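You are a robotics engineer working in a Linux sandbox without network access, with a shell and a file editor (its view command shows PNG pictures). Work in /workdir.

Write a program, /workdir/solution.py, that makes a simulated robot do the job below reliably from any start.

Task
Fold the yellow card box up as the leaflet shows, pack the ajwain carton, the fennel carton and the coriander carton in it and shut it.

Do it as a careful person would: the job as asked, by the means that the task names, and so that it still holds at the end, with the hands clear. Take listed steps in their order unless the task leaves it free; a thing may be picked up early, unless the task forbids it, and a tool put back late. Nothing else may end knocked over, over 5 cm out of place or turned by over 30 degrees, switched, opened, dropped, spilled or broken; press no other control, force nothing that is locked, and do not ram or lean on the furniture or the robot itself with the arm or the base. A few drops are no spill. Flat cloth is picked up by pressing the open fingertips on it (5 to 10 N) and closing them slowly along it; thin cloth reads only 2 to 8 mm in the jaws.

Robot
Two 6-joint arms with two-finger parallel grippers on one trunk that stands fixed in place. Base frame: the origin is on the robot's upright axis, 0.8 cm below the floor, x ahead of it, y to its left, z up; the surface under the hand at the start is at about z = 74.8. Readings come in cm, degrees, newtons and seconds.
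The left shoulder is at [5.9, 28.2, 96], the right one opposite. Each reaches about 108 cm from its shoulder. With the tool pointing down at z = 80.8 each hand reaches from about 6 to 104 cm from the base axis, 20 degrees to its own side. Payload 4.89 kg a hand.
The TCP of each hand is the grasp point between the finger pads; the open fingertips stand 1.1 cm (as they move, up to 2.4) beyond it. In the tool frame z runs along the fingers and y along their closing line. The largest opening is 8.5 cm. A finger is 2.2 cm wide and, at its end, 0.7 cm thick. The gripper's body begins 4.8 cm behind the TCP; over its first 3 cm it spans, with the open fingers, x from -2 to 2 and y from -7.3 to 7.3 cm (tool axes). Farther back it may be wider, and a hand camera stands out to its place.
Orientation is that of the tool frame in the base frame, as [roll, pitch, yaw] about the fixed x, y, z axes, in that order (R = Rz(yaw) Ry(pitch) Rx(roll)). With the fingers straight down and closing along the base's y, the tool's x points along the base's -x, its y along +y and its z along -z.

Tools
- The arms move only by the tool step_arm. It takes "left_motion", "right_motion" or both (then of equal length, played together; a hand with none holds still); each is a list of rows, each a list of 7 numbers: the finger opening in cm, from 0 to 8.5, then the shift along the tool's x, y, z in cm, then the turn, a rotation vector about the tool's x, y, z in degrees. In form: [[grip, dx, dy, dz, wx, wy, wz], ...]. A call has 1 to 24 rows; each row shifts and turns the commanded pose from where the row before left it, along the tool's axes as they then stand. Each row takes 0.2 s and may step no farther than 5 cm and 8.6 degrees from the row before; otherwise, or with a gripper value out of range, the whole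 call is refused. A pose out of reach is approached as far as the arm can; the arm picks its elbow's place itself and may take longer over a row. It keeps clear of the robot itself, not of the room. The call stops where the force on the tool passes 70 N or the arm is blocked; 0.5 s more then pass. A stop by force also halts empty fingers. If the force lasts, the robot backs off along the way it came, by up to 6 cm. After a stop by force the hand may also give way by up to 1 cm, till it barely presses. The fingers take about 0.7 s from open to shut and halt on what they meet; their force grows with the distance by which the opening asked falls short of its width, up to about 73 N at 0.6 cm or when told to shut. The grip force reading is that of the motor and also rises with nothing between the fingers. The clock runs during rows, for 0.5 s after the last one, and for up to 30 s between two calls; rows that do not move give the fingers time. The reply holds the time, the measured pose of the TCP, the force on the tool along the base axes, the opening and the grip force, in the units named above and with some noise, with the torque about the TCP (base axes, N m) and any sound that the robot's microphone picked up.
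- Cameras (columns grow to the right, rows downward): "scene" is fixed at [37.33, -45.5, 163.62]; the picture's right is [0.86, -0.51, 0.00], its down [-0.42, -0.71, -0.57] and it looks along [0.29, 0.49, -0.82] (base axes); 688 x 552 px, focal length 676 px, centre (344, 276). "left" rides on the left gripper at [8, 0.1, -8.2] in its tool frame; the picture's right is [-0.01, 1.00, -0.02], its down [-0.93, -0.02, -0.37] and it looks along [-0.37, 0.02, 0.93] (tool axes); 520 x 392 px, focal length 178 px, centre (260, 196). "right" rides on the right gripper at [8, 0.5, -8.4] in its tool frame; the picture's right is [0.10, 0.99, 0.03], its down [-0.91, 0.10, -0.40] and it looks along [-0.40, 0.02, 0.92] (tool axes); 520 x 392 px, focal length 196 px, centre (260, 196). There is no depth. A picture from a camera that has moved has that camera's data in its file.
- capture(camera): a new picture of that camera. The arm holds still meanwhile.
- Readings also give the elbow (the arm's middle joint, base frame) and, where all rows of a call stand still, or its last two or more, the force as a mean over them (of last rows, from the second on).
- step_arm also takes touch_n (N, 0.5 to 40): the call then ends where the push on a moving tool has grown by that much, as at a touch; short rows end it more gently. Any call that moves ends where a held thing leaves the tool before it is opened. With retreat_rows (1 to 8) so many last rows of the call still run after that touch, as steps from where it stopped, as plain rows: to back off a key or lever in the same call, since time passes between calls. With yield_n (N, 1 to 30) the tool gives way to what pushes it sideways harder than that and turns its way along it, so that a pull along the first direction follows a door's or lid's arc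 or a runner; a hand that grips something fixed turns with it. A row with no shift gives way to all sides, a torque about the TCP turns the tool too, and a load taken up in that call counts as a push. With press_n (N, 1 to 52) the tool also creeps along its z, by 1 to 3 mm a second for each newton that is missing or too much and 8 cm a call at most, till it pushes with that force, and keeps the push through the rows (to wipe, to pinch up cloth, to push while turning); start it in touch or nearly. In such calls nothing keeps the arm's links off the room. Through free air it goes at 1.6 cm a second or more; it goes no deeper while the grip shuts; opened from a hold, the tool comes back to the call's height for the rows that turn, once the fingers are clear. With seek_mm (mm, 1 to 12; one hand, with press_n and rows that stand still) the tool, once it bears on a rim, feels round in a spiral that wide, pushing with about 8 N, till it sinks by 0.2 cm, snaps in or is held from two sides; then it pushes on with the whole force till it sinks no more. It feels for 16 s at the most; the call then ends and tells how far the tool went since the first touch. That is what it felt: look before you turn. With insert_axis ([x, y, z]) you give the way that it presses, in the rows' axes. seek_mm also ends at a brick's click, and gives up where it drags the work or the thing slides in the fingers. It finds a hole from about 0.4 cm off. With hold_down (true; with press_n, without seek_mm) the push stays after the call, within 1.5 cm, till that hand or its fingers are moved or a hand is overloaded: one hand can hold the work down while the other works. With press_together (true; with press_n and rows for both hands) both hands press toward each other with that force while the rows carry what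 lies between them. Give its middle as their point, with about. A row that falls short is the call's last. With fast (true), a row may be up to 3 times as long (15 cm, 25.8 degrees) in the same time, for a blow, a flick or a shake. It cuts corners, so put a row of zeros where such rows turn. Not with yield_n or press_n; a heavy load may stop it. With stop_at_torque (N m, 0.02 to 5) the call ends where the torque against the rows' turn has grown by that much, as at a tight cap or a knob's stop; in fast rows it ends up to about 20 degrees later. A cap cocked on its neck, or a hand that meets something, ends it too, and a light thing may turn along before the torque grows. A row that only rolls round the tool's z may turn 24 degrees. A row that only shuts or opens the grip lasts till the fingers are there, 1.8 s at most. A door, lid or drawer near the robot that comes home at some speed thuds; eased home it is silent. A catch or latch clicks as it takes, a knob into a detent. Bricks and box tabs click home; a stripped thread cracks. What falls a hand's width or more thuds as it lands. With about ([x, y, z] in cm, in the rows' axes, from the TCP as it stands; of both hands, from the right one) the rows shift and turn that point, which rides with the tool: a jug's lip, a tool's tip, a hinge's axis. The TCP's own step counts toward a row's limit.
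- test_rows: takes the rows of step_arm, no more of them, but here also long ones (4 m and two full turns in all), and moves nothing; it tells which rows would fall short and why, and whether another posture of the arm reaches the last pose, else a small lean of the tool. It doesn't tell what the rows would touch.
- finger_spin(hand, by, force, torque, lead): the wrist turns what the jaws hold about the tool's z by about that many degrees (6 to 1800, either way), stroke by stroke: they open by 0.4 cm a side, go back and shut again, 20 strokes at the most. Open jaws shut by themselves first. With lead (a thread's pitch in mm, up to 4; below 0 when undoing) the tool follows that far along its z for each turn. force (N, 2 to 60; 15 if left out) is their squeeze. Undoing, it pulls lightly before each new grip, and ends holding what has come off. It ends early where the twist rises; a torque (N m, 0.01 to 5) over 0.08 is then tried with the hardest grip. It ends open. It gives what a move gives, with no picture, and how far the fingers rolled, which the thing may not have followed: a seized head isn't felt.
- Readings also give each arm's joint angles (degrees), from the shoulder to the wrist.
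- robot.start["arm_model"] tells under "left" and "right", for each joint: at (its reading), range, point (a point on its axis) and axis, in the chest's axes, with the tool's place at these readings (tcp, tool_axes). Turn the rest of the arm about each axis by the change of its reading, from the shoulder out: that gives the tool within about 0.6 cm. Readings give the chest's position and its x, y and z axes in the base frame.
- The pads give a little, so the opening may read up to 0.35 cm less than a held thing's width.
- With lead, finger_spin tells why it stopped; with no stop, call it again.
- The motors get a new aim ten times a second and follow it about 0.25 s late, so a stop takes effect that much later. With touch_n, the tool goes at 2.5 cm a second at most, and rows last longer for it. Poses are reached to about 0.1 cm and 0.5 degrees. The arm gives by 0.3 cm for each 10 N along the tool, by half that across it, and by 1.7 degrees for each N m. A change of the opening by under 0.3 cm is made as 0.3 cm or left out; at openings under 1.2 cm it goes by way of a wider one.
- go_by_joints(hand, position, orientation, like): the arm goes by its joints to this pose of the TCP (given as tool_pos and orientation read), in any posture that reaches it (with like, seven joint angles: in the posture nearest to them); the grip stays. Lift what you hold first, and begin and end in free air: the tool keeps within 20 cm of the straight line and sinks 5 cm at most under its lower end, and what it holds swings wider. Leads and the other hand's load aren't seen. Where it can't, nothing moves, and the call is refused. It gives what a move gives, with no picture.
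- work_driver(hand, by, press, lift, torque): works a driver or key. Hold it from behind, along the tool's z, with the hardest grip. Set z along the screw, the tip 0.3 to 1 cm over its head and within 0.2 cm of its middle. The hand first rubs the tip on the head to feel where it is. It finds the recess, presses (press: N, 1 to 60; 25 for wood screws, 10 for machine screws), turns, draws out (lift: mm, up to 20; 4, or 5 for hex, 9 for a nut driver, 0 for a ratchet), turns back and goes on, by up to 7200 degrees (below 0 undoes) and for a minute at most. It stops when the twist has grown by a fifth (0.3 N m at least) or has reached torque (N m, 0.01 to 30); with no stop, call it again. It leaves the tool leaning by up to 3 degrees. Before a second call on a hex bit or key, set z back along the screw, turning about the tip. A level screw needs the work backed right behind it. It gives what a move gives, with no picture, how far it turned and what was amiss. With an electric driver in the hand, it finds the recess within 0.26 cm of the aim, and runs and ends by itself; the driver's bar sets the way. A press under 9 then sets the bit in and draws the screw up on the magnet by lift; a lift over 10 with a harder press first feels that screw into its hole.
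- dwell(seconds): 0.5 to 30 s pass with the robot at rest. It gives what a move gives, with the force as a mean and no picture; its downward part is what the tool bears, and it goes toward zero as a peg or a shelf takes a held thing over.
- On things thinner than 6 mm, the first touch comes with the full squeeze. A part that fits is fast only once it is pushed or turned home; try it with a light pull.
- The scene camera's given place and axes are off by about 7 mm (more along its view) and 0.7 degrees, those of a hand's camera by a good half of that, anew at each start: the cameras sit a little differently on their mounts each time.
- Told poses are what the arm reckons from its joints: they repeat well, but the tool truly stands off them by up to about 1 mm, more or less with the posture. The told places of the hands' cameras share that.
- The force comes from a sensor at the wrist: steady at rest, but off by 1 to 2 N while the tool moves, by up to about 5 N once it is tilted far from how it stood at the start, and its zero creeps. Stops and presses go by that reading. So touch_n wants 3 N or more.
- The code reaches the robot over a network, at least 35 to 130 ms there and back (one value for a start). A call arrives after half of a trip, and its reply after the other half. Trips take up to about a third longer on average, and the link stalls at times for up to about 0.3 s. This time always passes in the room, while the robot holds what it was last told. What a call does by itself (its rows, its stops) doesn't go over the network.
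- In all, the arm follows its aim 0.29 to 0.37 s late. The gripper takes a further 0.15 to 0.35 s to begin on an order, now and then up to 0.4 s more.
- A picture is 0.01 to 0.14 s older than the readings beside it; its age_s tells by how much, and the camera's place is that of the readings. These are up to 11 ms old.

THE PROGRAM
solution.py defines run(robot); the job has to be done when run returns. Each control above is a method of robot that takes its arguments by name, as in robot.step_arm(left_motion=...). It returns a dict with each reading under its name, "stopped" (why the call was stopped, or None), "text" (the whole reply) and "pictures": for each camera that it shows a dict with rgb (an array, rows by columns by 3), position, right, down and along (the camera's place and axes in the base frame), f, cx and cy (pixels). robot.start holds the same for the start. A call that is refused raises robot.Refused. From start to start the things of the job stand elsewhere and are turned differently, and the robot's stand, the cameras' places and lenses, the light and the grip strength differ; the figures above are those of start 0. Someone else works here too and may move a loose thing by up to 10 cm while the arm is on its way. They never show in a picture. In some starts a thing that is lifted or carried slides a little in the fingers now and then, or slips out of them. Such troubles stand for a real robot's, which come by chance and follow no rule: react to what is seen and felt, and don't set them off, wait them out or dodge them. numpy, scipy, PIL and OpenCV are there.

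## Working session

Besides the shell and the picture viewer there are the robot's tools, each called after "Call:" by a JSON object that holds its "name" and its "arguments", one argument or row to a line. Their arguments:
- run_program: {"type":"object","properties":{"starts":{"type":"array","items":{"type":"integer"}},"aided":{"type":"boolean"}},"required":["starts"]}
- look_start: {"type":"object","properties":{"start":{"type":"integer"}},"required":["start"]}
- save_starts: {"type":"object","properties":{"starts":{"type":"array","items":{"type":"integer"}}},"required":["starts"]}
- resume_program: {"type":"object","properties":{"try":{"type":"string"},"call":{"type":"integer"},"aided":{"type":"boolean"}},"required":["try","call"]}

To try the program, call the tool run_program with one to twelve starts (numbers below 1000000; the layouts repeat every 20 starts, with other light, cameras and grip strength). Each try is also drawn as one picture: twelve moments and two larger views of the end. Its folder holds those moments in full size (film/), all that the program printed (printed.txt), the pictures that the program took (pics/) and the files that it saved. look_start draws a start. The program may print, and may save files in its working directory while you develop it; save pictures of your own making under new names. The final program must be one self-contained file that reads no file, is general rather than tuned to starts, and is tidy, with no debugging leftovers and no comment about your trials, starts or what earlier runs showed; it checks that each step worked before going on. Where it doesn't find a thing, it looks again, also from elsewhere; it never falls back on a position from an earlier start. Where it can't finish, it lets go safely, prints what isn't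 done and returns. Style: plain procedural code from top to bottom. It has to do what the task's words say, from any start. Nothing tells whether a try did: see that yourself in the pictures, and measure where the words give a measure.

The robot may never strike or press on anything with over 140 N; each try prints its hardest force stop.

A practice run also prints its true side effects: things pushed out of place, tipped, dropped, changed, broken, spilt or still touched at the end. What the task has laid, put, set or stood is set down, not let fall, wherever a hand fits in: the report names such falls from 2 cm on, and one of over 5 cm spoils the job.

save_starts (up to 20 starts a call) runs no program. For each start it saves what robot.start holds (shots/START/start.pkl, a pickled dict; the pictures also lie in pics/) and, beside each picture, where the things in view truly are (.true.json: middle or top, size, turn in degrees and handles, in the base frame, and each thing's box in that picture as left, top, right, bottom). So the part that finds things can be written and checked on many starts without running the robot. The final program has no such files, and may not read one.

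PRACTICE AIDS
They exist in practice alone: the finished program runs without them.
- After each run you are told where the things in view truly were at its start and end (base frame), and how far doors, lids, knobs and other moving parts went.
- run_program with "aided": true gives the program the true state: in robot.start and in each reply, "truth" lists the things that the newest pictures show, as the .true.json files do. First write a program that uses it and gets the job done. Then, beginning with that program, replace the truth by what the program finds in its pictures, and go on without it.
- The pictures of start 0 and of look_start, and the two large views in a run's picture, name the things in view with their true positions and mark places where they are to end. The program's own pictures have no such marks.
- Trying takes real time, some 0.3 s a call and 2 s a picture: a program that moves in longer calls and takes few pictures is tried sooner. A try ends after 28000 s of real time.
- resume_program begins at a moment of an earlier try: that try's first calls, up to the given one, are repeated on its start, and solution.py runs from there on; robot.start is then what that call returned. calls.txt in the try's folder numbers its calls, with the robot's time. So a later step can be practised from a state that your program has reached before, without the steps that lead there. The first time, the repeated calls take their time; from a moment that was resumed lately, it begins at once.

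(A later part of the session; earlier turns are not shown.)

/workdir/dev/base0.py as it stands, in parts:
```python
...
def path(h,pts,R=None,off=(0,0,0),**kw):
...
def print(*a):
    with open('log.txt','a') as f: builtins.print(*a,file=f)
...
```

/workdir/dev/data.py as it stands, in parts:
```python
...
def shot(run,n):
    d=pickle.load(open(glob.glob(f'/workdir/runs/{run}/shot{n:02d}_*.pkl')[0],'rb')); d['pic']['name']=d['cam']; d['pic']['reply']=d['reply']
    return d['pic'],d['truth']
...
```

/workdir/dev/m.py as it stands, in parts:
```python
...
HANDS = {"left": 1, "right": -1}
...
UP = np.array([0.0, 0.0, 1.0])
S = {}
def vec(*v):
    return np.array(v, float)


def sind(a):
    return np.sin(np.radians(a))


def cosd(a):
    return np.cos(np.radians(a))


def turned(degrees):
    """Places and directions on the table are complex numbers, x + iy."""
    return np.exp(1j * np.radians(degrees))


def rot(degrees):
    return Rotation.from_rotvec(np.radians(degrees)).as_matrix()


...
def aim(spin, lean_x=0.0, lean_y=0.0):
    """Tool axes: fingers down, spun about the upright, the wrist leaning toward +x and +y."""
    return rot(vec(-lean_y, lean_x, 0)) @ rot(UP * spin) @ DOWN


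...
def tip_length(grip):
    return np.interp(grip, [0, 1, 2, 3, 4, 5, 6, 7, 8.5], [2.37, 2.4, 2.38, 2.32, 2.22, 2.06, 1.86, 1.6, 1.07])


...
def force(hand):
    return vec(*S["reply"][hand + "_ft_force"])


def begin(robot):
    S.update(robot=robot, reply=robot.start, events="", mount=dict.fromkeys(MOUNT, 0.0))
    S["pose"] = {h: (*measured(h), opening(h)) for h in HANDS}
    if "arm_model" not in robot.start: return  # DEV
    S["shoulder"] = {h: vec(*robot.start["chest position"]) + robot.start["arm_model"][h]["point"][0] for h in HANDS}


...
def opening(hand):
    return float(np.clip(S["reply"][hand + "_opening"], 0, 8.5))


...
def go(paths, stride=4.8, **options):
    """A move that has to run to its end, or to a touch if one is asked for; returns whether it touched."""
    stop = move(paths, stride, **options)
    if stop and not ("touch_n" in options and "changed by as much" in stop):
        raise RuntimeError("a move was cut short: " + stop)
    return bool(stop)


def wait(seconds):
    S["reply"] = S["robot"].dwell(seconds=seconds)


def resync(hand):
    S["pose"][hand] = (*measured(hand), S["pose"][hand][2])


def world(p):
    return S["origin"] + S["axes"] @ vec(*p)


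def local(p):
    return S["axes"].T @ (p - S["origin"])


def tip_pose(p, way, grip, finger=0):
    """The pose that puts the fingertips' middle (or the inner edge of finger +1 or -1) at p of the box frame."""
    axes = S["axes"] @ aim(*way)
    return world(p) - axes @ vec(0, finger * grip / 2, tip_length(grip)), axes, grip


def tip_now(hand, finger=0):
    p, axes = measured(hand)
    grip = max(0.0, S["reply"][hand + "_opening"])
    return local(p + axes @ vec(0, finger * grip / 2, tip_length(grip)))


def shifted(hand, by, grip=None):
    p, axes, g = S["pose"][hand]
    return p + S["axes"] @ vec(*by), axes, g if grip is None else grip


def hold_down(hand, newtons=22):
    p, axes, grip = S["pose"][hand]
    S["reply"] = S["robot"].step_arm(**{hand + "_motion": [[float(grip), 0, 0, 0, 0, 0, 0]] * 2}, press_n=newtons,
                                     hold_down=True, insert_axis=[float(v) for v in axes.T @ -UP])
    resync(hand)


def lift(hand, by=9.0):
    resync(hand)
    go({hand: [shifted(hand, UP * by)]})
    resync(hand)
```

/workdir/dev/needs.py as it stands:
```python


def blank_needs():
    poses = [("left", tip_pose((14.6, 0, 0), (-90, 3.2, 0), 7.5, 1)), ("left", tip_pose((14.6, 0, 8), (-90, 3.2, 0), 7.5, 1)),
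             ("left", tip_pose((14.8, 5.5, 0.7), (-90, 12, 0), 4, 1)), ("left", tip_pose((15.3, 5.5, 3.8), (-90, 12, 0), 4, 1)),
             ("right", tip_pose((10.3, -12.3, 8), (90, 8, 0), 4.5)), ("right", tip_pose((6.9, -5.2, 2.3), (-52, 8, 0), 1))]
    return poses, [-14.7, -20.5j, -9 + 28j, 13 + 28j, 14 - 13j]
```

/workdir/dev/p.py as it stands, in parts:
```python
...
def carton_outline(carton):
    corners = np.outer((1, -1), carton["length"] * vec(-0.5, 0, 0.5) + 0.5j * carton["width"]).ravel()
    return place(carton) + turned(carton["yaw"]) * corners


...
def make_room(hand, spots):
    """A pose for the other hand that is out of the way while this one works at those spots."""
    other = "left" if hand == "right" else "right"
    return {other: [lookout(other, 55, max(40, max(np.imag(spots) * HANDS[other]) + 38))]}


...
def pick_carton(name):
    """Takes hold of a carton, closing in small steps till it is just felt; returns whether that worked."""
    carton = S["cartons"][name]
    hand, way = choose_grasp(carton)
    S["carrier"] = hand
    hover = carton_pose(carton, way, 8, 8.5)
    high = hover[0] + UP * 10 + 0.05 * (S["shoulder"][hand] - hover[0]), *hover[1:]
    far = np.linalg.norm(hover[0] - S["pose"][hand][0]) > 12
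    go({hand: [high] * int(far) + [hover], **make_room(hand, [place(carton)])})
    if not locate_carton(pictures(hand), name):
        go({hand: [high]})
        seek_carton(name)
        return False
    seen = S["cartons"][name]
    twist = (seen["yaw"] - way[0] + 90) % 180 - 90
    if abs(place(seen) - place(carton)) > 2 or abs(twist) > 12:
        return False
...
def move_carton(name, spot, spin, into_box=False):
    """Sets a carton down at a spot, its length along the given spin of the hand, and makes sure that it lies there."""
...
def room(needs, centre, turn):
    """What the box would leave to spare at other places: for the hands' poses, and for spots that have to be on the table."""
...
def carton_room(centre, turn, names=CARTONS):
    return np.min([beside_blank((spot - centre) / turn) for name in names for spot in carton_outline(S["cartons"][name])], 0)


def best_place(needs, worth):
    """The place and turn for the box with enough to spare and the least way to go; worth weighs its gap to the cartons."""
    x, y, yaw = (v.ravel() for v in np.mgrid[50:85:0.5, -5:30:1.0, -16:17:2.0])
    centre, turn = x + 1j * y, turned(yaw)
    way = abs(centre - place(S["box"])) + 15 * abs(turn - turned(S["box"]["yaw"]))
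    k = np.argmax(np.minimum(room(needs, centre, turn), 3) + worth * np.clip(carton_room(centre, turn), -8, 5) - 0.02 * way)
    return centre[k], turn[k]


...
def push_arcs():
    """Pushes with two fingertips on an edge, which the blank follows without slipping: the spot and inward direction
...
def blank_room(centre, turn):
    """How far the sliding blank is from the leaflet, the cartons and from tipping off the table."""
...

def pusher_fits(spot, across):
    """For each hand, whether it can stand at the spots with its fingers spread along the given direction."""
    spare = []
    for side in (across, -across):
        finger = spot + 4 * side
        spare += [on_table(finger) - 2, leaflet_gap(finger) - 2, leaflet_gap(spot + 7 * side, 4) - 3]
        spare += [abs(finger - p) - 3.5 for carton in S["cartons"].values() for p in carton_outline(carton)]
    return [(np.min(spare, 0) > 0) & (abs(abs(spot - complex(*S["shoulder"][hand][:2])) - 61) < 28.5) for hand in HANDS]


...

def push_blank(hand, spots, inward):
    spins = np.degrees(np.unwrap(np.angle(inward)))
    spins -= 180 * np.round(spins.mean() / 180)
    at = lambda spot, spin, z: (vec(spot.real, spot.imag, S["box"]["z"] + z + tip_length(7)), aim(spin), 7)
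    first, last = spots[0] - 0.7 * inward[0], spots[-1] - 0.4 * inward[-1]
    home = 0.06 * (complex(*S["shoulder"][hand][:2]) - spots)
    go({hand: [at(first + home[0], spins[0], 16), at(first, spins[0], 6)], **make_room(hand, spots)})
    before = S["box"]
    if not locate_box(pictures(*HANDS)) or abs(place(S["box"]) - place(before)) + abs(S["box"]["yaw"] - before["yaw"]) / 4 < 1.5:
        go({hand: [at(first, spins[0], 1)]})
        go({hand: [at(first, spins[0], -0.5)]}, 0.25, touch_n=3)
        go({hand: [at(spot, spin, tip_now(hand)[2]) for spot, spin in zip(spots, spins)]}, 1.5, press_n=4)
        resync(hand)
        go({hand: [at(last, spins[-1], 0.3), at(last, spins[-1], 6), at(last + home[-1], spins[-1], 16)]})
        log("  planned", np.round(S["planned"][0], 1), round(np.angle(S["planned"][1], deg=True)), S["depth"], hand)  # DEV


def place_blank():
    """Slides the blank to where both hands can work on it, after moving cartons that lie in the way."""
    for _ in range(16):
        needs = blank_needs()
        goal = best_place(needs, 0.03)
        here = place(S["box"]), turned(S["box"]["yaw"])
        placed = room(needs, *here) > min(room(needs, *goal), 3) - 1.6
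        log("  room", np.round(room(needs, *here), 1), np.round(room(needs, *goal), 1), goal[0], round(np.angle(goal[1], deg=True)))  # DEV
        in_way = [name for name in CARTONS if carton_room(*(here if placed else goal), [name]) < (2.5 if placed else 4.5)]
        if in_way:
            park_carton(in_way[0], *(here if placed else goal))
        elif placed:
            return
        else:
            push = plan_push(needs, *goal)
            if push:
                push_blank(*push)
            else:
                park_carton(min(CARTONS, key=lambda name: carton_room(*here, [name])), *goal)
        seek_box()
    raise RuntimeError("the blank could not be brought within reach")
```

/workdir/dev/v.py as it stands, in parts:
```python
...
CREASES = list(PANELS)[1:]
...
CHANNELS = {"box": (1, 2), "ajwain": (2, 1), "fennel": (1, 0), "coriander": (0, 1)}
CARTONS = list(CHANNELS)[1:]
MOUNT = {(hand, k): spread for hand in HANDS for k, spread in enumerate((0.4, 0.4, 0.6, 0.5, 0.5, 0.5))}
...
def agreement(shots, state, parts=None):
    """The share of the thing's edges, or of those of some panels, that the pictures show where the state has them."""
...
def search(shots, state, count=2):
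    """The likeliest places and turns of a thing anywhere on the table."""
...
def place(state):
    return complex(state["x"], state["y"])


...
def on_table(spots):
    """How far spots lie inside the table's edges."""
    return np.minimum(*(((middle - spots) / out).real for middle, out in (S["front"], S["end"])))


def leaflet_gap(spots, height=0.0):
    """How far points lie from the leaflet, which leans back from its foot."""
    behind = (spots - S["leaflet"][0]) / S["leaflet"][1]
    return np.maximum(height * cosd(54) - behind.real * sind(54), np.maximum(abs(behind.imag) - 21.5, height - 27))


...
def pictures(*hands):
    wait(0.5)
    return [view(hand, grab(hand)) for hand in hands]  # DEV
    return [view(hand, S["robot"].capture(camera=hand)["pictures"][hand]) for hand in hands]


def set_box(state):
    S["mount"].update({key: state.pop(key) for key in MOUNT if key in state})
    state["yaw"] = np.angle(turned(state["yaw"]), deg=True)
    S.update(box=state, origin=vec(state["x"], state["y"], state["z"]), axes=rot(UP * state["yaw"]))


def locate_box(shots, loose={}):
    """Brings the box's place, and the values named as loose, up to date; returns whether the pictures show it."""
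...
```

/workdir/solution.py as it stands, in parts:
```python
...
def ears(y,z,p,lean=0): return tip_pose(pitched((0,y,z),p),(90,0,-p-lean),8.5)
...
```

View /workdir/v/a.png

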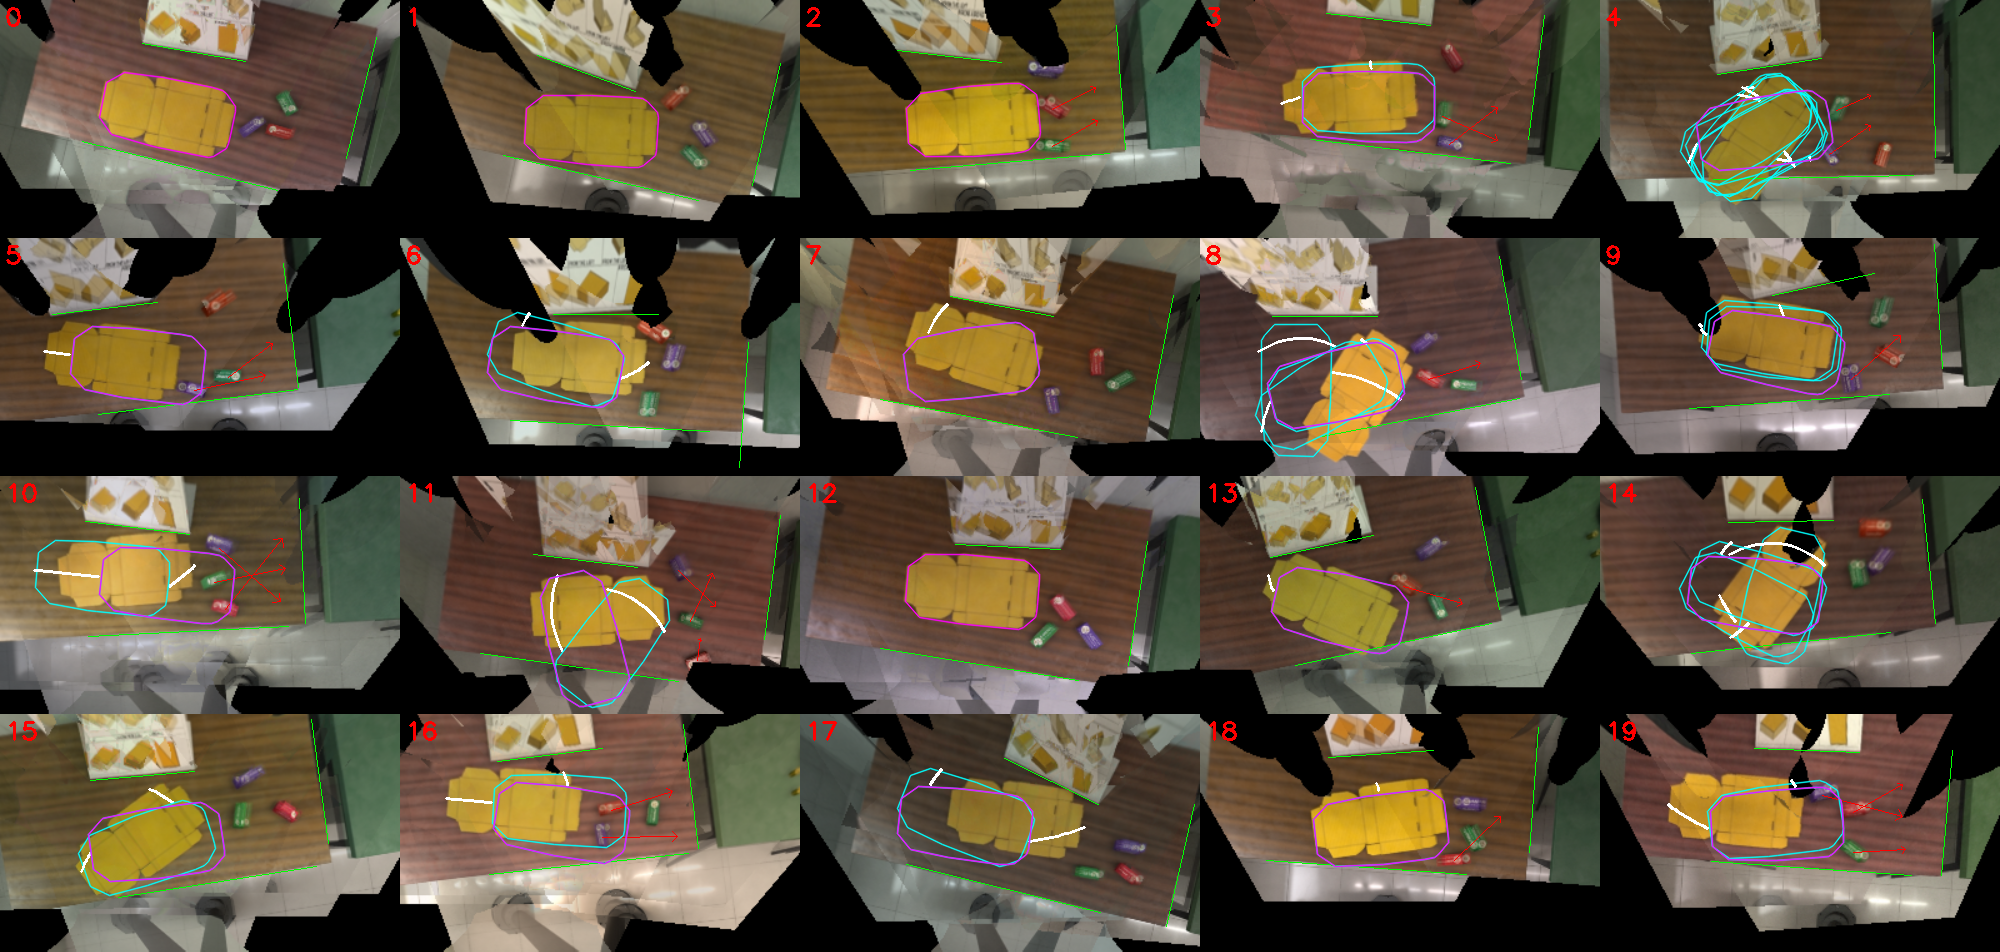

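```bash
cd /workdir && python3 - <<'EOF'
s=open('dev/p.py').read()
a=s.index('def pusher_fits'); b=s.index('def push_blank')
s=s[:a]+'''def pusher_room(spot, across):
    """What each hand has to spare at the spots, its fingers spread along the given direction, both on the table or both beyond it."""
    fingers = np.array([spot + 4 * across, spot - 4 * across])
    inside = on_table(fingers)
    spare = [np.maximum(inside.min(0) - 1.8, -inside.max(0) - 3.5), *(leaflet_gap(fingers) - 2)]
    spare += [leaflet_gap(spot + knuckle * across, 4) - 3 for knuckle in (7, -7)]
    spare += [abs(fingers - p).min(0) - 3.5 for carton in S["cartons"].values() for p in carton_outline(carton)]
    return np.array([np.minimum(np.min(spare, 0), 28.5 - abs(abs(spot - complex(*S["shoulder"][hand][:2])) - 61)) for hand in HANDS])


def plan_push(needs, goal, goal_turn):
    """The first of a short series of pushes to a place with enough room: the hand, its spots and its ways; None if there is none."""
    spot, inward, shift, twist = push_arcs()
    start, start_turn = place(S["box"]), turned(S["box"]["yaw"])
    enough, margin = min(room(needs, goal, goal_turn), 3) - 0.8, min(blank_room(start, start_turn) - 0.1, 1)
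    beam, visited = [(start, start_turn, None)], []
    for depth in range(10):
        centre, turn = (np.array([node[k] for node in beam])[:, None, None] for k in (0, 1))
        centre, turn = centre + turn * shift, turn * twist
        able = pusher_room(centre + turn * (spot - 1.4 * inward), 1j * inward * turn) > min(depth, 0.7)
        able = np.logical_and.accumulate(able & (blank_room(centre, turn) > margin), -1)
        nodes = np.argwhere(able.any(0))
        centre, turn = centre[able.any(0)], turn[able.any(0)]
        cost = abs(centre - goal + 6.5j * (turn - goal_turn)) + 30 * abs(np.angle(turn / goal_turn))
        near = np.flatnonzero(cost < 25)
        spare = np.minimum(room(needs, centre[near], turn[near]), carton_room(centre[near], turn[near]) - 1.5)
        cost[near] = np.where(spare > enough, 0.02 * nodes[near, 2] - 10 - np.minimum(spare, 3.5), cost[near])
        cells = np.round(centre / 3) + 1000 * np.round(np.angle(turn) / 0.15)
        order = np.argsort(cost)
        order = order[~np.isin(cells[order], visited) | (cost[order] < 0)]
        chosen = order[np.sort(np.unique(cells[order], return_index=True)[1])[:100]]
        visited += list(cells[chosen])
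        beam = [(centre[k], turn[k], beam[parent][2] or (arc, step, able[:, parent, arc, step]))
                for k, (parent, arc, step) in zip(chosen, nodes[chosen])]
        if not beam:
            return None
        if cost.min() < 0:
            arc, step, hands = beam[0][2]
            turns = start_turn * twist[arc, :step + 1]
            spots = start + start_turn * shift[arc, :step + 1] + turns * (spot[arc] - 1.1 * inward[arc])
            hand = max(np.array(list(HANDS))[hands], key=lambda h: HANDS[h] * (spots.imag.mean() - 5))
            S["depth"] = depth + 1  # DEV
            S["planned"] = start + start_turn * shift[arc, step], turns[-1]  # DEV
            return str(hand), spots, turns * inward[arc]
    return None


'''+s[b:]
s=s.replace('''        go({hand: [at(first, spins[0], -0.5)]}, 0.25, touch_n=3)
        go({hand: [at(spot, spin, tip_now(hand)[2]) for spot, spin in zip(spots, spins)]}, 1.5, press_n=4)
''','''        go({hand: [at(first, spins[0], -1)]}, 0.25, touch_n=3)
        press = {"press_n": 4} if on_table(first) > 0 else {}
        go({hand: [at(spot, spin, tip_now(hand)[2]) for spot, spin in zip(spots, spins)]}, 1.5, **press)
''')
open('dev/p.py','w').write(s)
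EOF
python3 dev/t7.py | cut -c1-150
```

```text
0 [ 68.  11. -12.] 3.0 [('r', 0), ('r', 0), ('r', 0)] 0.1s
1 [62.  1. -3.] 2.4 [('r', 0), ('r', 0), ('r', 0)] 0.1s
2 park fennel right park coriander right [67.  8.  4.] 2.6 [('r', 0), ('r', 0), ('r', 0)] 0.2s
3 park ajwain right park fennel right l2:8 l1:4 [72. 10. -1.] 1.4 [('r', 0), ('r', 0), ('r', 0)] 0.5s
4 park ajwain right l5:2 l5:5 l4:5 park fennel right l3:7 l2:4 l1:5 [63. 14. 11.] 3.7 [('r', 0), ('r', 0), ('r', 0)] 1.9s
5 park ajwain right park fennel right l1:10 [64. 23. -8.] 2.3 [('r', 0), ('r', 0), ('r', 4)] 0.3s
6 r2:12 [ 64.  19. -14.] 1.9 [('r', 0), ('r', 0), ('r', 0)] 0.2s
7 l1:6 [66.  9.  7.] 4.1 [('r', 0), ('r', 0), ('r', 0)] 0.1s
8 park coriander right l4:17 l2:11 l2:11 park ajwain right [57. 17.  5.] 2.3 [('r', 0), ('r', 0), ('r', 0)] 1.0s
9 l3:4 park ajwain right l1:7 [70.  8.  4.] 3.2 [('r', 0), ('r', 0), ('r', 0)] 0.6s
10 park ajwain right park fennel right park coriander right l2:9 l1:17 [70. 12. -9.] 3.1 [('r', 0), ('r', 0), ('r', 0)] 0.4s
11 l4:13 r3:14 r2:8 r1:14 [59. 24. -8.] 3.8 [('r', 0), ('r', 0), ('r', 0)] 0.9s
12 [69.  9. -5.] 1.5 [('r', 0), ('r', 0), ('r', 0)] 0.1s
13 park coriander right l3:4 l1:3 [ 61.  25. -12.] 3.1 [('r', 0), ('r', 0), ('r', 0)] 0.5s
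14 l4:7 l3:11 l3:2 l2:11 l1:7 [66. 10.  6.] 3.1 [('r', 0), ('r', 0), ('r', 0)] 1.2s
15 l2:5 l1:6 [64. 15.  8.] 3.3 [('r', 0), ('r', 0), ('r', 0)] 0.3s
16 park ajwain right park coriander right l2:3 l1:14 [ 71.  14. -14.] 1.9 [('r', 0), ('r', 0), ('r', 0)] 0.4s
17 r2:13 l1:5 [69.  8.  2.] 3.9 [('r', 0), ('r', 0), ('r', 0)] 0.3s
18 park coriander right l1:4 [70.  5.  7.] 2.7 [('r', 0), ('r', 0), ('r', 0)] 0.2s
19 park ajwain right park fennel right park coriander right l2:13 l1:3 [71.  7.  4.] 2.6 [('r', 0), ('r', 0), ('r', 0)] 0.5s
```

```bash
cd /workdir && df -h . | tail -1; du -sh runs; ls runs/036_start20 runs/036_start20/pics; head -12 runs/036_start20/calls.txt | cut -c1-150; python3 - <<'EOF'
import sys,glob,cv2; sys.path.insert(0,'dev'); import data
p,T=data.shot('036_start20',4)
for f in sorted(glob.glob('runs/036_start20/pics/*right.png')): print(f,abs(cv2.imread(f)[:,:,::-1].astype(int)-p['rgb']).mean())
EOF
grep -h STOP runs/*/log.txt | sed 's/[0-9]\+/N/g' | sort | uniq -c | sort -rn | head
```

```text
/dev/vda        252G  3.1G   79G   4% /
640M	runs
runs/036_start20:
calls.txt
film
film.png
log.txt
pics
printed.txt
shot01_left.pkl
shot02_right.pkl
shot03_left.pkl
shot04_right.pkl
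shot05_left.pkl
shot06_right.pkl
shot07_right.pkl
shot08_right.pkl
shot09_left.pkl
shot10_left.pkl
solution.py

runs/036_start20/pics:
000_left.json
000_left.png
000_right.json
000_right.png
000_scene.json
000_scene.png
001_left.json
001_left.png
002_right.json
002_right.png
004_left.json
004_left.png
005_right.json
005_right.png
008_left.json
008_left.png
009_right.json
009_right.png
011_right.json
011_right.png
021_right.json
021_right.png
031_left.json
031_left.png
034_left.json
034_left.png
1 0.1 s capture
2 0.2 s capture
3 2.9 s step_arm
4 3.0 s capture
5 3.1 s capture
6 6.7 s step_arm
7 6.8 s capture
8 6.9 s capture
9 10.8 s step_arm
10 10.9 s capture
11 12.3 s step_arm
12 13.7 s step_arm
runs/036_start20/pics/000_right.png 29.263932496075352
runs/036_start20/pics/002_right.png 30.08428506017792
runs/036_start20/pics/005_right.png 0.0
runs/036_start20/pics/009_right.png 43.73475111198326
runs/036_start20/pics/011_right.png 38.71061289900575
runs/036_start20/pics/021_right.png 39.60677819204605
      6 STOP stopped in row N (right hand): the held thing left the tool; the commanded pose is now the measured one
      6 STOP stopped in row N (right hand): the held thing left the tool; the comma
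      5 STOP stopped in row N (right hand): the force on the tool changed by as much as was asked; the commanded pose now lies on the row's line, as far along as the tool got
      4 STOP stopped in row N (left hand): the held thing left the tool; the comman
      2 STOP stopped in row N (left hand): the force on the tool passed its limit a
      1 STOP stopped in row N (left hand): the force on the tool passed its limit at N N (the readings are from after the stop); the commanded pose is now the measured one
      1 STOP stopped in row N (left hand): the force on the tool passed its limit 
      1 STOP stopped in row N (left hand): the force on the tool changed by as much as was asked; the commanded pose now lies on the row's line, as far along as the tool got
```

```bash
cd /workdir && python3 - <<'EOF'
s=open('dev/p.py').read()
s=s.replace('''def best_place(needs, worth):
    """The place and turn for the box with enough to spare and the least way to go; worth weighs its gap to the cartons."""''','''def best_place(needs, least_gap=-np.inf):
    """The place and turn for the box with enough to spare, at least that gap to the cartons and a short way to go."""''')
s=s.replace('''    k = np.argmax(np.minimum(room(needs, centre, turn), 3) + worth * np.clip(carton_room(centre, turn), -8, 5) - 0.02 * way)
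''','''    gap = carton_room(centre, turn)
    k = np.argmax(np.minimum(room(needs, centre, turn), 3) + 0.03 * np.clip(gap, -8, 5) - 0.02 * way - 100 * (gap < least_gap))
''').replace("best_place(needs, 0.03)","best_place(needs)")
s=s.replace("make_room(hand, [place(carton)])",'make_room(hand, [place(carton), place(S["box"])])')
open('dev/p.py','w').write(s)
EOF
cat dev/needs.py > dev/s.py; cat >> dev/s.py <<'EOF'


def over(x, y, z, spin):
    return tip_pose((x, y, z), (spin, 0, 0), 8.5)


def look(paths, expected={}):
    """Takes the hands along their paths and looks where the box is, and how far the creases that were just folded stand."""
    go(paths)
    shots = pictures(*paths)
    set_box({**S["box"], **expected})
    loose = {crease: 8 if crease in expected else 3 for crease in CREASES if S["box"][crease] not in (0, 90)}
    if not locate_box(shots, loose):
        raise RuntimeError("the box does not look as it should")
    scan(shots, expected)  # DEV


def take_hold(hand, y, lean, newtons):
    """Presses the box's floor onto the table with the open fingertips."""
    side = HANDS[hand]
    go({hand: [tip_pose((0, y, z), (-90 * side, 0, lean * side), 5) for z in (9, 2.5, 1.2)]})
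    hold_down(hand, newtons)


def study_blank():
    """Looks at the blank closely from three sides, which tells both its place and how the cameras sit."""
    shots = []
    for spin in (70, 0, -90):
        go({"left": [over(0, 22, 16, spin)], "right": [over(0, -12, 14, -spin)]})
        shots += pictures(*HANDS)
    return locate_box(shots, MOUNT)


def outer_finger(hinge, out, spin, lean, grip):
    """Which finger is the outer one at a panel, and the poses that put its tip so far out from the crease and so high."""
    way = (spin, lean * out[0], lean * out[1])
    finger = np.sign(aim(*way)[:, 1] @ out)
    return finger, lambda r, z: tip_pose(hinge + out * r + UP * z, way, grip, finger)


def lift_edge(hand, hinge, out, length, spin, bites):
    """Raises a flat panel with a pad pressed against its edge; bites tells how far in it presses at each angle."""
    finger, at = outer_finger(hinge, out, spin, 3.2, 7.5)
    go({hand: [at(length + 0.7, z) for z in (8, 2, 0.5)]})
    go({hand: [at(length + 0.7, -0.8)]}, 0.2, touch_n=3)
    z = tip_now(hand, finger)[2] - hinge[2]
    rep("table", hand, finger)  # DEV
    go({hand: [at(length, z - 0.05), at(length - bites[0], z - 0.08)]}, 0.3)
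    rep("edge", hand, finger)  # DEV
    length = (tip_now(hand, finger) - hinge) @ out
    go({hand: [at((length - bite) * cosd(a), z + (length - bite) * sind(a)) for a, bite in bites.items()]})
    rep("lifted", hand, finger)  # DEV


def fold_side(name, sign):
    """Raises a side, then bends it well past upright, so that it springs back to about there."""
    out, height = vec(sign, 0, 0), 4.8
    if S["box"][name] < 15:
        lift_edge("left", vec(sign * 9.15, 0, 0.15), out, height, -90, dict.fromkeys((0, 4, 10, 18, 27, 36, 45, 54, 62), 0.75))
        away = [shifted("left", out * 0.8 + UP), shifted("left", out * 2.3 + UP)]
    else:
        away = [over(sign * 10, 5.5, 8, -90)]
    _, at = outer_finger(vec(sign * 9.3, 5.5, 0.15), out, -90, 12, 4)
    under = [at(height + r, z) for r, z in ((1.2, 4.6), (1.2, 2.8), (0.9, 1.8), (0.7, 0.6), (0.2, 0.6))]
    by_edge = [at(height * cosd(a) - 0.3, height * sind(a) - 1.2) for a in range(28, 85, 10)]
    by_face = [at(3.7 * cosd(a) + 0.15 * sind(a), 3.7 * sind(a) - 0.15 * cosd(a)) for a in (88, 98, 108, 118, 128, 136, 143)]
    go({"left": away + under + by_edge + by_face})
    wait(3)
    rep("over", "left", _)  # DEV
    back = [at(3.9 * cosd(a), 3.9 * sind(a) + 0.15) for a in (122, 102, 82)]
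    look({"left": back + [at(1.8, height), at(1.8, 8), over(sign * 6, 9, 14, -90)]}, {name: 77})


def fold_sides():
    go({"left": [over(-4, 16, 14, -90)], "right": [tip_pose((0, -5, 12), (90, 0, -32), 5)]})
    take_hold("right", -1.5, 32, 42)
    look({"left": [over(-4, 16, 14, -90)]})
    for name, sign in (("near side", -1), ("far side", 1)):
        insist(name, 65, fold_side, sign)


def insist(name, least, fold, *how):
    """Folds a crease, again if need be, till it is seen to stand at least that far."""
    for _ in range(3):
        if S["box"][name] < least:
            fold(name, *how)
    if S["box"][name] < least:
        raise RuntimeError(f"the {name} does not stay folded")


def fold_ear(name, sign, end):
    """Takes an ear between the fingers and twists it about its crease."""
    hand, lean = "left" if end > 0 else "right", sign * 8

    def at(a, height, grip):
        p = vec(sign * 9.15, end * 8.32, 0.15) + rot(vec(0, lean, 0)) @ vec(-sign * 4 * sind(a), end * 4 * cosd(a), height)
        return tip_pose(p, (sign * end * (a - 90), lean, 0), grip)

    start = S["box"][name]
    go({hand: [at(start, 8, 4.5), at(start, 5, 4.5), at(start, 2.2, 4.5), at(start, 2.2, 0.6)]})
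    go({hand: [at(a, 2.2, 0.6) for a in np.linspace(start, 140, 19)[1:]]})
    rep("twisted", hand)  # DEV
    back = [at(a, 2.2, 0.6) for a in np.linspace(132, 80, 8)] + [at(80, 2.2, 3), at(80, 8, 3)]
    look({hand: back + [over(sign * 3 + 3, end * 13, 13, 0)]}, {name: 70})


def fold_ears():
    insist("far back ear", 55, fold_ear, 1, 1)
    insist("near back ear", 55, fold_ear, -1, 1)
    lift("right")
    look({"right": [over(3, -13, 12, 90)], "left": [tip_pose((0, 8, 12), (-90, 0, 32), 5)]})
    take_hold("left", 2, 32, 30)
    insist("far front ear", 55, fold_ear, 1, -1)
    insist("near front ear", 55, fold_ear, -1, -1)


def slope(angle):
    """The direction at that angle above the box's y axis."""
    return vec(0, cosd(angle), sind(angle))


def fold_front_wall(name):
    """Raises the front wall with the two panels beyond it, and starts their creases by tipping them over the ears."""
    hinge, out, length = vec(0, -8.65, 0.15), vec(0, -1, 0), 10.1
    if S["box"][name] < 9:
        bites = {a: np.interp(a, [0, 10, 25, 50], [0.35, 0.4, 0.55, 0.6]) for a in (0, 2, 5, 9, 13, 17, 21, 25, 30, 35, 40, 46, 52)}
        lift_edge("right", hinge, out, length, 0, bites)
        _, at = outer_finger(hinge, out, 0, 3.2, 7.5)
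        go({"right": [at(8, 9), at(11, 7)]})
        rep("off")  # DEV
    _, at = outer_finger(vec(0, 0, 0), out, 0, 12, 5.5)
    under = [at(20, 9), at(20, 3), at(19.6, 0.95), at(19, 0.95)]
    up = [at(8.35 + length * cosd(a), length * sind(a) - 1.05) for a in range(15, 95, 8)]
    tipped = lambda a: at(8.4 - 4.1 * sind(a) + 0.15 * cosd(a), 4.95 + 4.1 * cosd(a) + 0.15 * sind(a))
    go({"right": under + up + [tipped(a) for a in (20, 40, 60, 65)]})
    rep("tipped")  # DEV
    back = [tipped(a) for a in (45, 25, 0)] + [at(11, 8.7), at(14, 7.5), at(16.5, 7), at(17, 11)]
    look({"right": back + [over(3, -13, 15, 0)]}, {name: 40, "wall top": 18})


def corner_pose(first, second, down, corner=1):
    """The pose that puts one corner of each fingertip at the two points, the fingers running about along down."""
    grip = float(np.linalg.norm(second - first))
    y = (second - first) / grip
    x = np.cross(y, down) / np.linalg.norm(np.cross(y, down))
    axes = S["axes"] @ np.column_stack([x, y, np.cross(x, y)])
    return world((first + second) / 2) - axes @ vec(1.1 * corner, 0, tip_length(grip)), axes, min(grip, 8.5)


def on_inner_wall(wall, top, inner, along=3.0):
    """A point on the outer face of the inner wall, with the three creases of the front at these angles."""
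    turn = 180 - wall - top - inner
    return vec(-3.8, -8.65, 0.15) + 4.8 * slope(180 - wall) + 0.7 * slope(180 - wall - top) + along * slope(turn) + 0.15 * slope(turn + 90)


def roll_inner_wall():
    """With the sides held upright, rolls the inner wall over the ears and pinches it against the front wall."""

    def both(p, x, lean, z=4.0):
        return corner_pose(vec(x, p[1] + 1.2, z), p, slope(lean - 90))

    def swung(a):
        dip, lean = np.interp(a, [45, 90], [-15, -25]), np.interp(a, [-12, 90], [-5, -3])
        arm = np.interp(a, [-12, 20, 45, 90], [5.8, 7.7, 7.7, 5.6]) * vec(-cosd(a) * cosd(dip), -sind(a) * cosd(dip), sind(dip))
        return corner_pose(level + arm, level, rot(UP * a) @ slope(lean - 90))

    def pinched(inner, along, dip):
        p = on_inner_wall(90, 96, inner, along)
        return corner_pose(p - (p[1] + 8.85) * slope(dip) / cosd(dip), p, -UP)

    first, level = on_inner_wall(*(S["box"][crease] for crease in CREASES[:3])), on_inner_wall(87, 87, 8)
    side = lambda x, z, grip: tip_pose((x, 2.5, z), (-90, 0, 32), grip)
    lift("left")
    go({"right": [both(first + (0, -2, 4), -10.8, 35, 8), both(first + (0, -1, 0), -10.8, 35)],
        "left": [side(9.7, 9, 5), side(9.7, 2.2, 5)]})
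    go({"left": [side(9.15, 2.2, 3), side(9.15, 2.2, 0)]})
    hold_down("left", 10)
    rep("side held", "left")  # DEV
    for part in (((50, 20, 0, -10.8), (65, 22, 2, -10.8), (80, 25, 5, -10.8)), ((81, 25, 5, -10), (82, 26, 5, -9.25)),
                 [(*angles, -9.25) for angles in ((88, 30, 9), (89, 37, 13), (88, 50, 13), (87, 62, 13), (87, 74, 10), (87, 87, 8))]):
        points = [(on_inner_wall(*angles), x, np.interp(sum(angles), [65, 110, 182], [35, 20, -5])) for *angles, x in part]
        go({"right": [both(p, x, lean, min(4.0, p[2] - 1.5)) for p, x, lean in points]})
        rep(part[-1], "right", 1)  # DEV
    go({"right": [swung(a) for a in np.linspace(-5, 90, 14)]})
    rep("swung", "right", 1)  # DEV
    for stage in ((8, 3, 25), (16, 3, 25), (28, 3.1, 22), (38, 3.3, 17), (46, 3.5, 11), (52, 3.7, 5), (57, 3.8, 0)):
        go({"right": [pinched(*stage)]})
    rep("pinched", "right", 1)  # DEV
    z = tip_now("right")[2]
    for grip in (2.35, 2.0, 1.65, 1.3, 0.95, 0.6):
        outer = vec(-3.8, -8.85 + max(0, 1 - grip) / 2, z)
        go({"right": [corner_pose(outer, outer + (0, grip, 0), -UP)]})
    rep("shut", "right", 1)  # DEV
    shut = opening("right") < 1.3
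    go({"right": [shifted("right", (0, 0, 0), 4), shifted("right", (0, 0, 7), 4)]})
    return shut


def pitched(p, pitch):
    """A point of the box, once that is tipped up about its front edge."""
    return vec(0, -8.8, 0) + rot(vec(pitch, 0, 0)) @ (vec(*p) - vec(0, -8.8, 0))


def wall_pose(grip, height=1.8, pitch=0):
    return tip_pose(pitched((0, -8.3, height), pitch), (0, 0, -pitch), grip)


def fold_front():
    insist("front wall", 25, fold_front_wall)
    S["events"] = ""
    if not roll_inner_wall():
        raise RuntimeError("the inner wall does not go down")
    go({"right": [wall_pose(0, 9)] + [tip_pose((0, -8, z), (0, 0, 0), 0) for z in (6, 5, 3.9)]})
    rep("pressed")  # DEV
    log("  clicks", S["events"].count("click"))  # DEV
    resync("left")
    look({"right": [wall_pose(0, 9), over(3, -10, 15, 0)],
          "left": [shifted("left", (0, 0, 0), 4), shifted("left", (0, 2, 8), 4), over(3, 24, 20, -20)]},
         dict.fromkeys(CREASES[:3] + ["near side", "far side", "near front ear", "far front ear"], 90))


def on_lid(wall, lid, along, gap=0.0):
    """A point on the lid's middle line, or that far off its outer face, with the back wall and the lid at these angles."""
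    return vec(0, 8.65, 0.15) + 4.8 * slope(wall) + along * slope(wall + lid) + gap * slope(wall + lid - 90)


def lid_pose(wall, pitch, grip, along=16.3):
    return world(pitched(on_lid(wall, 0, along), pitch)), S["axes"] @ aim(0, 0, 90 - wall - pitch), grip


def ears_pose(y, z, pitch, lean=0):
    return tip_pose(pitched((0, y, z), pitch), (90, 0, -pitch - lean), 8.5)


def twist_pose(name, wall, lid, angle, grip, off=0):
    """The pose that holds a wing or the flap at that angle to the lid, or stands off from there."""
    along = slope(wall + lid)
    if name == "flap":
        out = slope(wall + lid + angle)
        p, back, camera_side = on_lid(wall, lid, 16.33) + 2.7 * out, vec(sind(10), 0, 0) + out * cosd(10), vec(-1, 0, 0)
    else:
        sign = 1 if name == "far wing" else -1
        out = vec(sign, 0, 0) * cosd(angle) + slope(wall + lid + 90) * sind(angle)
        p, back, camera_side = on_lid(wall, lid, 12.8) + (sign * 8.7, 0, 0) + 2.5 * out, along * cosd(28) + out * sind(28), -sign * out
    y = np.cross(camera_side, back) / np.linalg.norm(np.cross(camera_side, back))
    return world(p + (off + 1.2) * back), S["axes"] @ np.column_stack([np.cross(back, y), y, -back]), grip


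def move_tray():
    """Takes the tray by its front wall and slides it to where the lid can be reached from all sides."""
    poses = [("left", twist_pose(name, 38, 0, angle, 6, off)) for name, angle, off in
             (("far wing", 0, 6), ("far wing", 0, 0), ("near wing", 139, 0), ("flap", 50, 0), ("flap", 80, 7), ("flap", 134, 0))]
    poses += [("left", lid_pose(0, 22, 7, 24)), ("right", ears_pose(12, 8, 22)), ("right", over(3.5, 1, 13, 90))]
    centre, turn = best_place((poses, [-11 - 9j, -11 + 12j, 13 + 28j]), -1)
    log("  tray room", np.round(room((poses, []), place(S["box"]), turned(S["box"]["yaw"])), 1), np.round(room((poses, []), centre, turn), 1), centre, round(np.angle(turn, deg=True)))  # DEV
    go({"right": [wall_pose(4, 8), wall_pose(4), wall_pose(0.5)]})
    rep("wall")  # DEV
    set_box({**S["box"], "x": centre.real, "y": centre.imag, "yaw": np.angle(turn, deg=True)})
    go({"right": [wall_pose(0.5, 1.9), wall_pose(0.5)], "left": [over(3, 26, 22, -20)]}, 1.5)
    look({"left": [over(3, 26, 22, -20)]})


def fold_back_wall(name):
    """Tips the tray so that the left hand can take the lid, sweeps the back ears in, and raises the back wall by the lid."""
    go({"left": [tip_pose((0, 32, 22), (-20, 0, 40), 7), lid_pose(0, 22, 7, 24)]})
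    go({"right": [wall_pose(0.5, pitch=pitch) for pitch in (5, 11, 17, 22)]})
    rep("pitched")  # DEV
    go({"left": [lid_pose(0, 22, 7), lid_pose(0, 22, 0)]})
    rep("lid", "left")  # DEV
    go({"right": [wall_pose(4, pitch=22), wall_pose(4, 8, 22), ears_pose(12, 8, 22), ears_pose(12, 1, 22)]})
    go({"right": [ears_pose(7.6, 1, 22, 8)]})
    rep("swept")  # DEV
    go({"right": [ears_pose(7.6, 0.7, pitch, 8) for pitch in (17, 11, 5, 0)],
        "left": [lid_pose(22 - pitch, pitch, 0) for pitch in (17, 11, 5, 0)]})
    hold_down("right", 15)
    go({"left": [lid_pose(wall, 0, 0) for wall in (28, 35, 42, 49, 56, 62)]})
    wait(2)
    rep("62", "left")  # DEV
    go({"left": [lid_pose(wall, 0, 0) for wall in (54, 46, 38, 30)]})
    lift("right", 7)
    take_hold("right", 0, 25, 25)
    rep("hold")  # DEV
    go({"left": [lid_pose(wall, 0, 0) for wall in (38, 46, 54, 62, 70, 78, 85, 91)]})
    wait(5)
    rep("91", "left")  # DEV
    back = [lid_pose(wall, 0, 0) for wall in (83, 75, 67, 59, 52)] + [lid_pose(52, 0, 7), lid_pose(52, 0, 7, 24)]
    look({"left": back + [lid_view()]}, {name: 38, "lid": 1, "near back ear": 85, "far back ear": 85})


def lid_view():
    return tip_pose((0, 22, 27), (0, 0, 12), 8.5)


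def fold_back():
    move_tray()
    insist("back wall", 25, fold_back_wall)


def twist_panel(name, most):
    """Takes a wing or the flap between the fingers, twists it as far as it goes and lets the crease settle there."""
    at = lambda *how: twist_pose(name, S["box"]["back wall"], S["box"]["lid"], *how)
    start = S["box"][name]
    go({"left": [at(start + 25, 6, 10), at(start, 6, 6), at(start, 6), at(start, 0)]})
    rep("gripped", "left")  # DEV
    if name == "flap":
        lift("right")
        go({"right": [tip_pose((0, -22, 14), (90, 0, -35), 5)]})
    go({"left": [at(a, 0) for a in np.linspace(start, most, 20)[1:]]})
    wait(8)
    rep("twisted", "left")  # DEV
    look({"left": [at(a, 0) for a in np.linspace(most - 6, 81, 9)] + [at(81, 3.5), at(81, 3.5, 8), lid_view()]}, {name: 79})


def fold_lid():
    for name, most in (("near wing", 139), ("far wing", 139), ("flap", 134)):
        insist(name, 68, twist_panel, most)


def pack():
    """Sets the first two cartons side by side, parts them with the fingers and sets the third between them."""
    for name, sign in zip(CARTONS, (1, -1, 0)):
        width = S["cartons"][name]["width"]
        if not sign:
            between = lambda z, grip: tip_pose((0, 0.9, z), (90, 0, 0), grip)
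            go({"right": [between(8, 0), between(3.5, 0)]})
            if not go({"right": [between(1.2, 0)]}, 0.5, touch_n=4):
                go({"right": [between(1.2, grip) for grip in (width / 2, width, width + 1.4)]})
            go({"right": [shifted("right", (0, 0, 0), 3), between(10, 3)]})
        move_carton(name, complex(*world((sign * (width / 2 + 1.25), 0.9, 0))[:2]), S["box"]["yaw"] + 90, True)


def shut_pose(wall, lid, along=8, gap=0.0, x=10.7, dip=0.1):
    """One fingertip on the lid's outer face, the other beside the far wing, at x and that far down it."""
    lean = np.interp(wall + lid, [30, 60, 90, 130, 180], [66, 65, 50, 30, 20])
    trailing = wall + lid + lean >= 180
    along -= 2.2 * trailing
    return corner_pose(on_lid(wall, lid, along, gap + 0.15) + (3.5, 0, 0), on_lid(wall, lid, along, gap - dip) + (x, 0, 0),
                       slope(-90 - lean), 1 if trailing else -1)


def shut_lid():
    """Swings the lid down, a finger on either side guiding its wings in, and tucks the flap in behind the front wall."""

    def funnel(z):
        p, axes, grip = tip_pose((-8.3, 2.8, z), (0, -36, 0), 0)
        return p + 1.1 * axes[:, 0], axes, grip

    tuck = lambda y, z: tip_pose(vec(-3, y, z) - 0.7 * slope(50), (0, 0, -50), 0)
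    look({"right": [over(0, -10, 15, 0)], "left": [lid_view()]})
    wall = S["box"]["back wall"]
    go({"right": [funnel(12.5), funnel(5.6)],
        "left": [tip_pose((0, 32, 25), (-45, 0, 20), 5), tip_pose((0, 34, 18), (-90, 0, 55), 5),
                 shut_pose(wall, 0, 21, 2.5), shut_pose(wall, 0, 14, 2)]})
    hold_down("right", 25)
    rep("hold")  # DEV
    go({"left": [shut_pose(*stage) for stage in ((wall + 5, 0, 14), (55, 0, 12), (63, 0, 10), (72, 2), (80, 5), (90, 8), (90, 15), (90, 22))]})
    rep("22", "left", -1)  # DEV
    go({"left": [shut_pose(90, lid, x=x, dip=dip) for lid, x, dip in ((24, 10.5, 1.1), (26, 10.2, 2.2), (28, 9.5, 2.2), (30, 8.8, 2.2))]})
    go({"left": [shut_pose(90, lid, x=8.8, dip=2.2) for lid in (38, 42, 46, 52, 58)]})
    rep("58", "left", -1)  # DEV
    go({"left": [shut_pose(90, 60, x=10, dip=1.5), shut_pose(90, 64), shut_pose(90, 70)]})
    resync("right")
    go({"right": [shifted("right", (-2, 0, 2)), shifted("right", (-3, -12, 4)), tuck(-12, 9), tuck(-9.5, 8)]})
    for y, z, lid in ((-6.6, 8, 73), (-6.9, 7.2, 77), (-7.2, 6.7, 81)):
        go({"right": [tuck(y, z)], "left": [shut_pose(90, lid)]})
        rep(lid, "left", -1)  # DEV
    go({"right": [tuck(-14, 10)]})
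    go({"left": [shut_pose(90, lid) for lid in (84, 87, 89)]})
    rep("89", "left", -1)  # DEV
    look({"left": [shifted("left", UP * 8), over(3, 20, 18, -90)], "right": [over(0, -14, 14, 90)]},
         dict.fromkeys(CREASES, 90) | {"lid": 89})


def run(robot):
    begin(robot)
    jobs = [("find the things", survey), ("bring the blank within reach", place_blank), ("study", study_blank), ("fold the sides", fold_sides),
            ("fold the ears", fold_ears), ("fold the front", fold_front), ("fold the back wall", fold_back),
            ("fold the wings and the flap", fold_lid), ("pack the cartons", pack), ("shut the lid", shut_lid)]
    return dev_run(jobs)  # DEV
EOF
cat > dev/dbg.py <<'EOF'


import pickle,traceback,base64,time
np.set_printoptions(suppress=True,linewidth=200,precision=2)
D=dict(n=0,T={},last={},raw=[])
NAMES={'far side':'right side','near side':'left side','flap':'lid flap','far wing':'right lid wing','near wing':'left lid wing'}
def tname(k): return NAMES.get(k,k.replace('far','right').replace('near','left'))
def ab(k): return {'far wing':'fW','near wing':'nW'}.get(k,''.join(w[0] for w in k.split()))
def log(*a):
    with open('log.txt','a') as f: print(*a,file=f)
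def truth(r):
    t=r.get('truth') or []
    if isinstance(t,dict): t=t['things']
    D['last']={x['name'].replace('yellow card box','').strip() or 'box':x for x in t}; D['T'].update(D['last'])
def tpose():
    T=D['last']; M={'left side':(-9.15,0),'right side':(9.15,0),'front wall':(0,-8.65),'back wall':(0,8.65)}
    if 'box' not in T: return None
    b=T['box']
    if sum(k in T for k in M)<2: return vec(*b['centre'][:2],b['centre'][2]-.15,b['yaw'])
    P=np.array([complex(*M[k]) for k in M if k in T]+[0]); Q=np.array([complex(*T[k]['pivot'][:2]) for k in M if k in T]+[complex(*b['centre'][:2])])
    a=np.angle(((Q-Q.mean())*np.conj(P-P.mean())).sum()); c=Q.mean()-P.mean()*np.exp(1j*a)
    return vec(c.real,c.imag,(sum(b['foot_top_z'])+b['centre'][2]-.45)/3,np.degrees(a))
def off():
    p=tpose()
    if p is None: return ''
    e=local(p[:3]); return f"| {e[0]:.1f} {e[1]:.1f} {(p[3]-S['box']['yaw']+180)%360-180:.1f}"+(f" TILT{D['last']['box']['tilt']}" if D['last']['box']['tilt'] else '')
def ang():
    T=D['last']; new={k:T[tname(k)]['now'] for k in CREASES if tname(k) in T}; old=D.setdefault('ang',{})
    s=' '.join(f"{ab(k)}={v:.0f}" for k,v in new.items() if abs(v-old.get(k,0))>2); old.update({k:v for k,v in new.items() if abs(v-old.get(k,0))>2}); return s
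def rep(tag,h='right',finger=0):
    log(f"{S['reply']['time']:.0f}",tag,h[0],' '.join(f'{v:.2f}' for v in tip_now(h,finger)),f"g{S['reply'][h+'_opening']:.1f}",'F'+','.join(f'{v:.0f}' for v in S['axes'].T@force(h)),ang(),off())
def grab(c):
    r=S['robot'].capture(camera=c); truth(r); return r['pictures'][c]
def sounds():
    truth(S['reply'])
    s=[l for l in S['reply']['text'].split('\n') if not l.startswith(('left_','right_','chest','time','stop','left joints','right joints'))]
    if s: log('TEXT',[l[:110] for l in s])
def note(shots,before,after,loose):
    D['n']+=1
    pickle.dump(dict(shots=[{k:(v.astype(np.float16) if k=='rgb' else v) for k,v in s.items() if k not in CHANNELS} for s in shots],before=before,after=dict(after),loose=loose,T=D['T'],pose=tpose(),S={k:v for k,v in S.items() if k not in('robot','reply','events')}),open(f"look{D['n']:03d}.pkl",'wb'))
    a=f"{S['reply']['time']:.0f} look{D['n']} {after['thing']} a{agreement(shots,after):.2f} at {after['x']:.1f},{after['y']:.1f},{after['yaw']:.0f}"
    if after['thing']=='box':
        p=tpose()
        if p is not None: a+=f" err {after['x']-p[0]:.1f} {after['y']-p[1]:.1f} {after['z']-p[2]:.1f} {(after['yaw']-p[3]+180)%360-180:.1f}"
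        log(a,*[f"{ab(k)}{after[k]:.0f}/{D['T'].get(tname(k),{}).get('now',-1):.0f}" for k in loose if k in CREASES and loose[k]>4])
    else:
        u=D['T'].get(after['thing']+' carton')
        log(a,f"w{after['width']:.2f}",*([f"err {after['x']-u['centre'][0]:.1f} {after['y']-u['centre'][1]:.1f} {(after['yaw']-u['yaw']+90)%180-90:.0f} w{u['size'][1]} tilt{u['tilt']}"] if u else []))
def scan(shots,expected):
    for k in expected:
        t=D['last'].get(tname(k))
        if t and abs(t['now']-S['box'][k])>14: log('  CHEAT',k,t['now']); S['box'][k]=t['now']
def dev_run(jobs):
    first=0
    if RESUME:
        first,st=pickle.loads(base64.b64decode(RESUME)); st.pop('pose'); S.update(st)
    for k,(name,job) in enumerate(jobs):
        if k<first or k>LAST: continue
        log(f"== {k} {name} t={S['reply']['time']}"); pickle.dump((k,{k:v for k,v in S.items() if k not in('robot','reply','events')}),open(f'state{k}.pkl','wb'))
        try: job()
        except Exception as e:
            log('FAIL',repr(e)[:200],[f'{f.name}:{f.lineno}' for f in traceback.extract_tb(e.__traceback__)][1:]); rep('end','left'); rep('end'); [grab(c) for c in ('left','right','scene')]; return
    log(f"== done t={S['reply']['time']}"); grab('scene'); D['ang']={}; log(ang()); pickle.dump((LAST+1,{k:v for k,v in S.items() if k not in('robot','reply','events')}),open(f'state{LAST+1}.pkl','wb'))
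EOF
cat > mk <<'EOF'
#!/usr/bin/env python3
# mk [LAST stage] [run folder, stage to resume at]
import sys,base64,re,py_compile
a=sys.argv[1:]; s=''.join(open(f'/workdir/dev/{f}.py').read() for f in 'm v p s dbg'.split())
s+=f"LAST={a[0] if a else 99}\n"
if len(a)>1:
    s+=f"RESUME={base64.b64encode(open(f'/workdir/runs/{a[1]}/state{a[2]}.pkl','rb').read())!r}\n"
    L=open(f'/workdir/runs/{a[1]}/log.txt').read(); t=float((re.search(rf'== {a[2]} .* t=(.*)',L) or re.search(r'== done t=(.*)',L)).group(1))
    print([l.strip() for l in open(f'/workdir/runs/{a[1]}/calls.txt') if abs(float(l.split()[1])-t)<.06])
else: s+="RESUME=None\n"
open('/workdir/solution.py','w').write(s); py_compile.compile('/workdir/solution.py',doraise=True)
EOF
./mk 3; python3 -m pyflakes solution.py 2>/dev/null | head; wc solution.py
```

```text
 1300  8727 65398 solution.py
```

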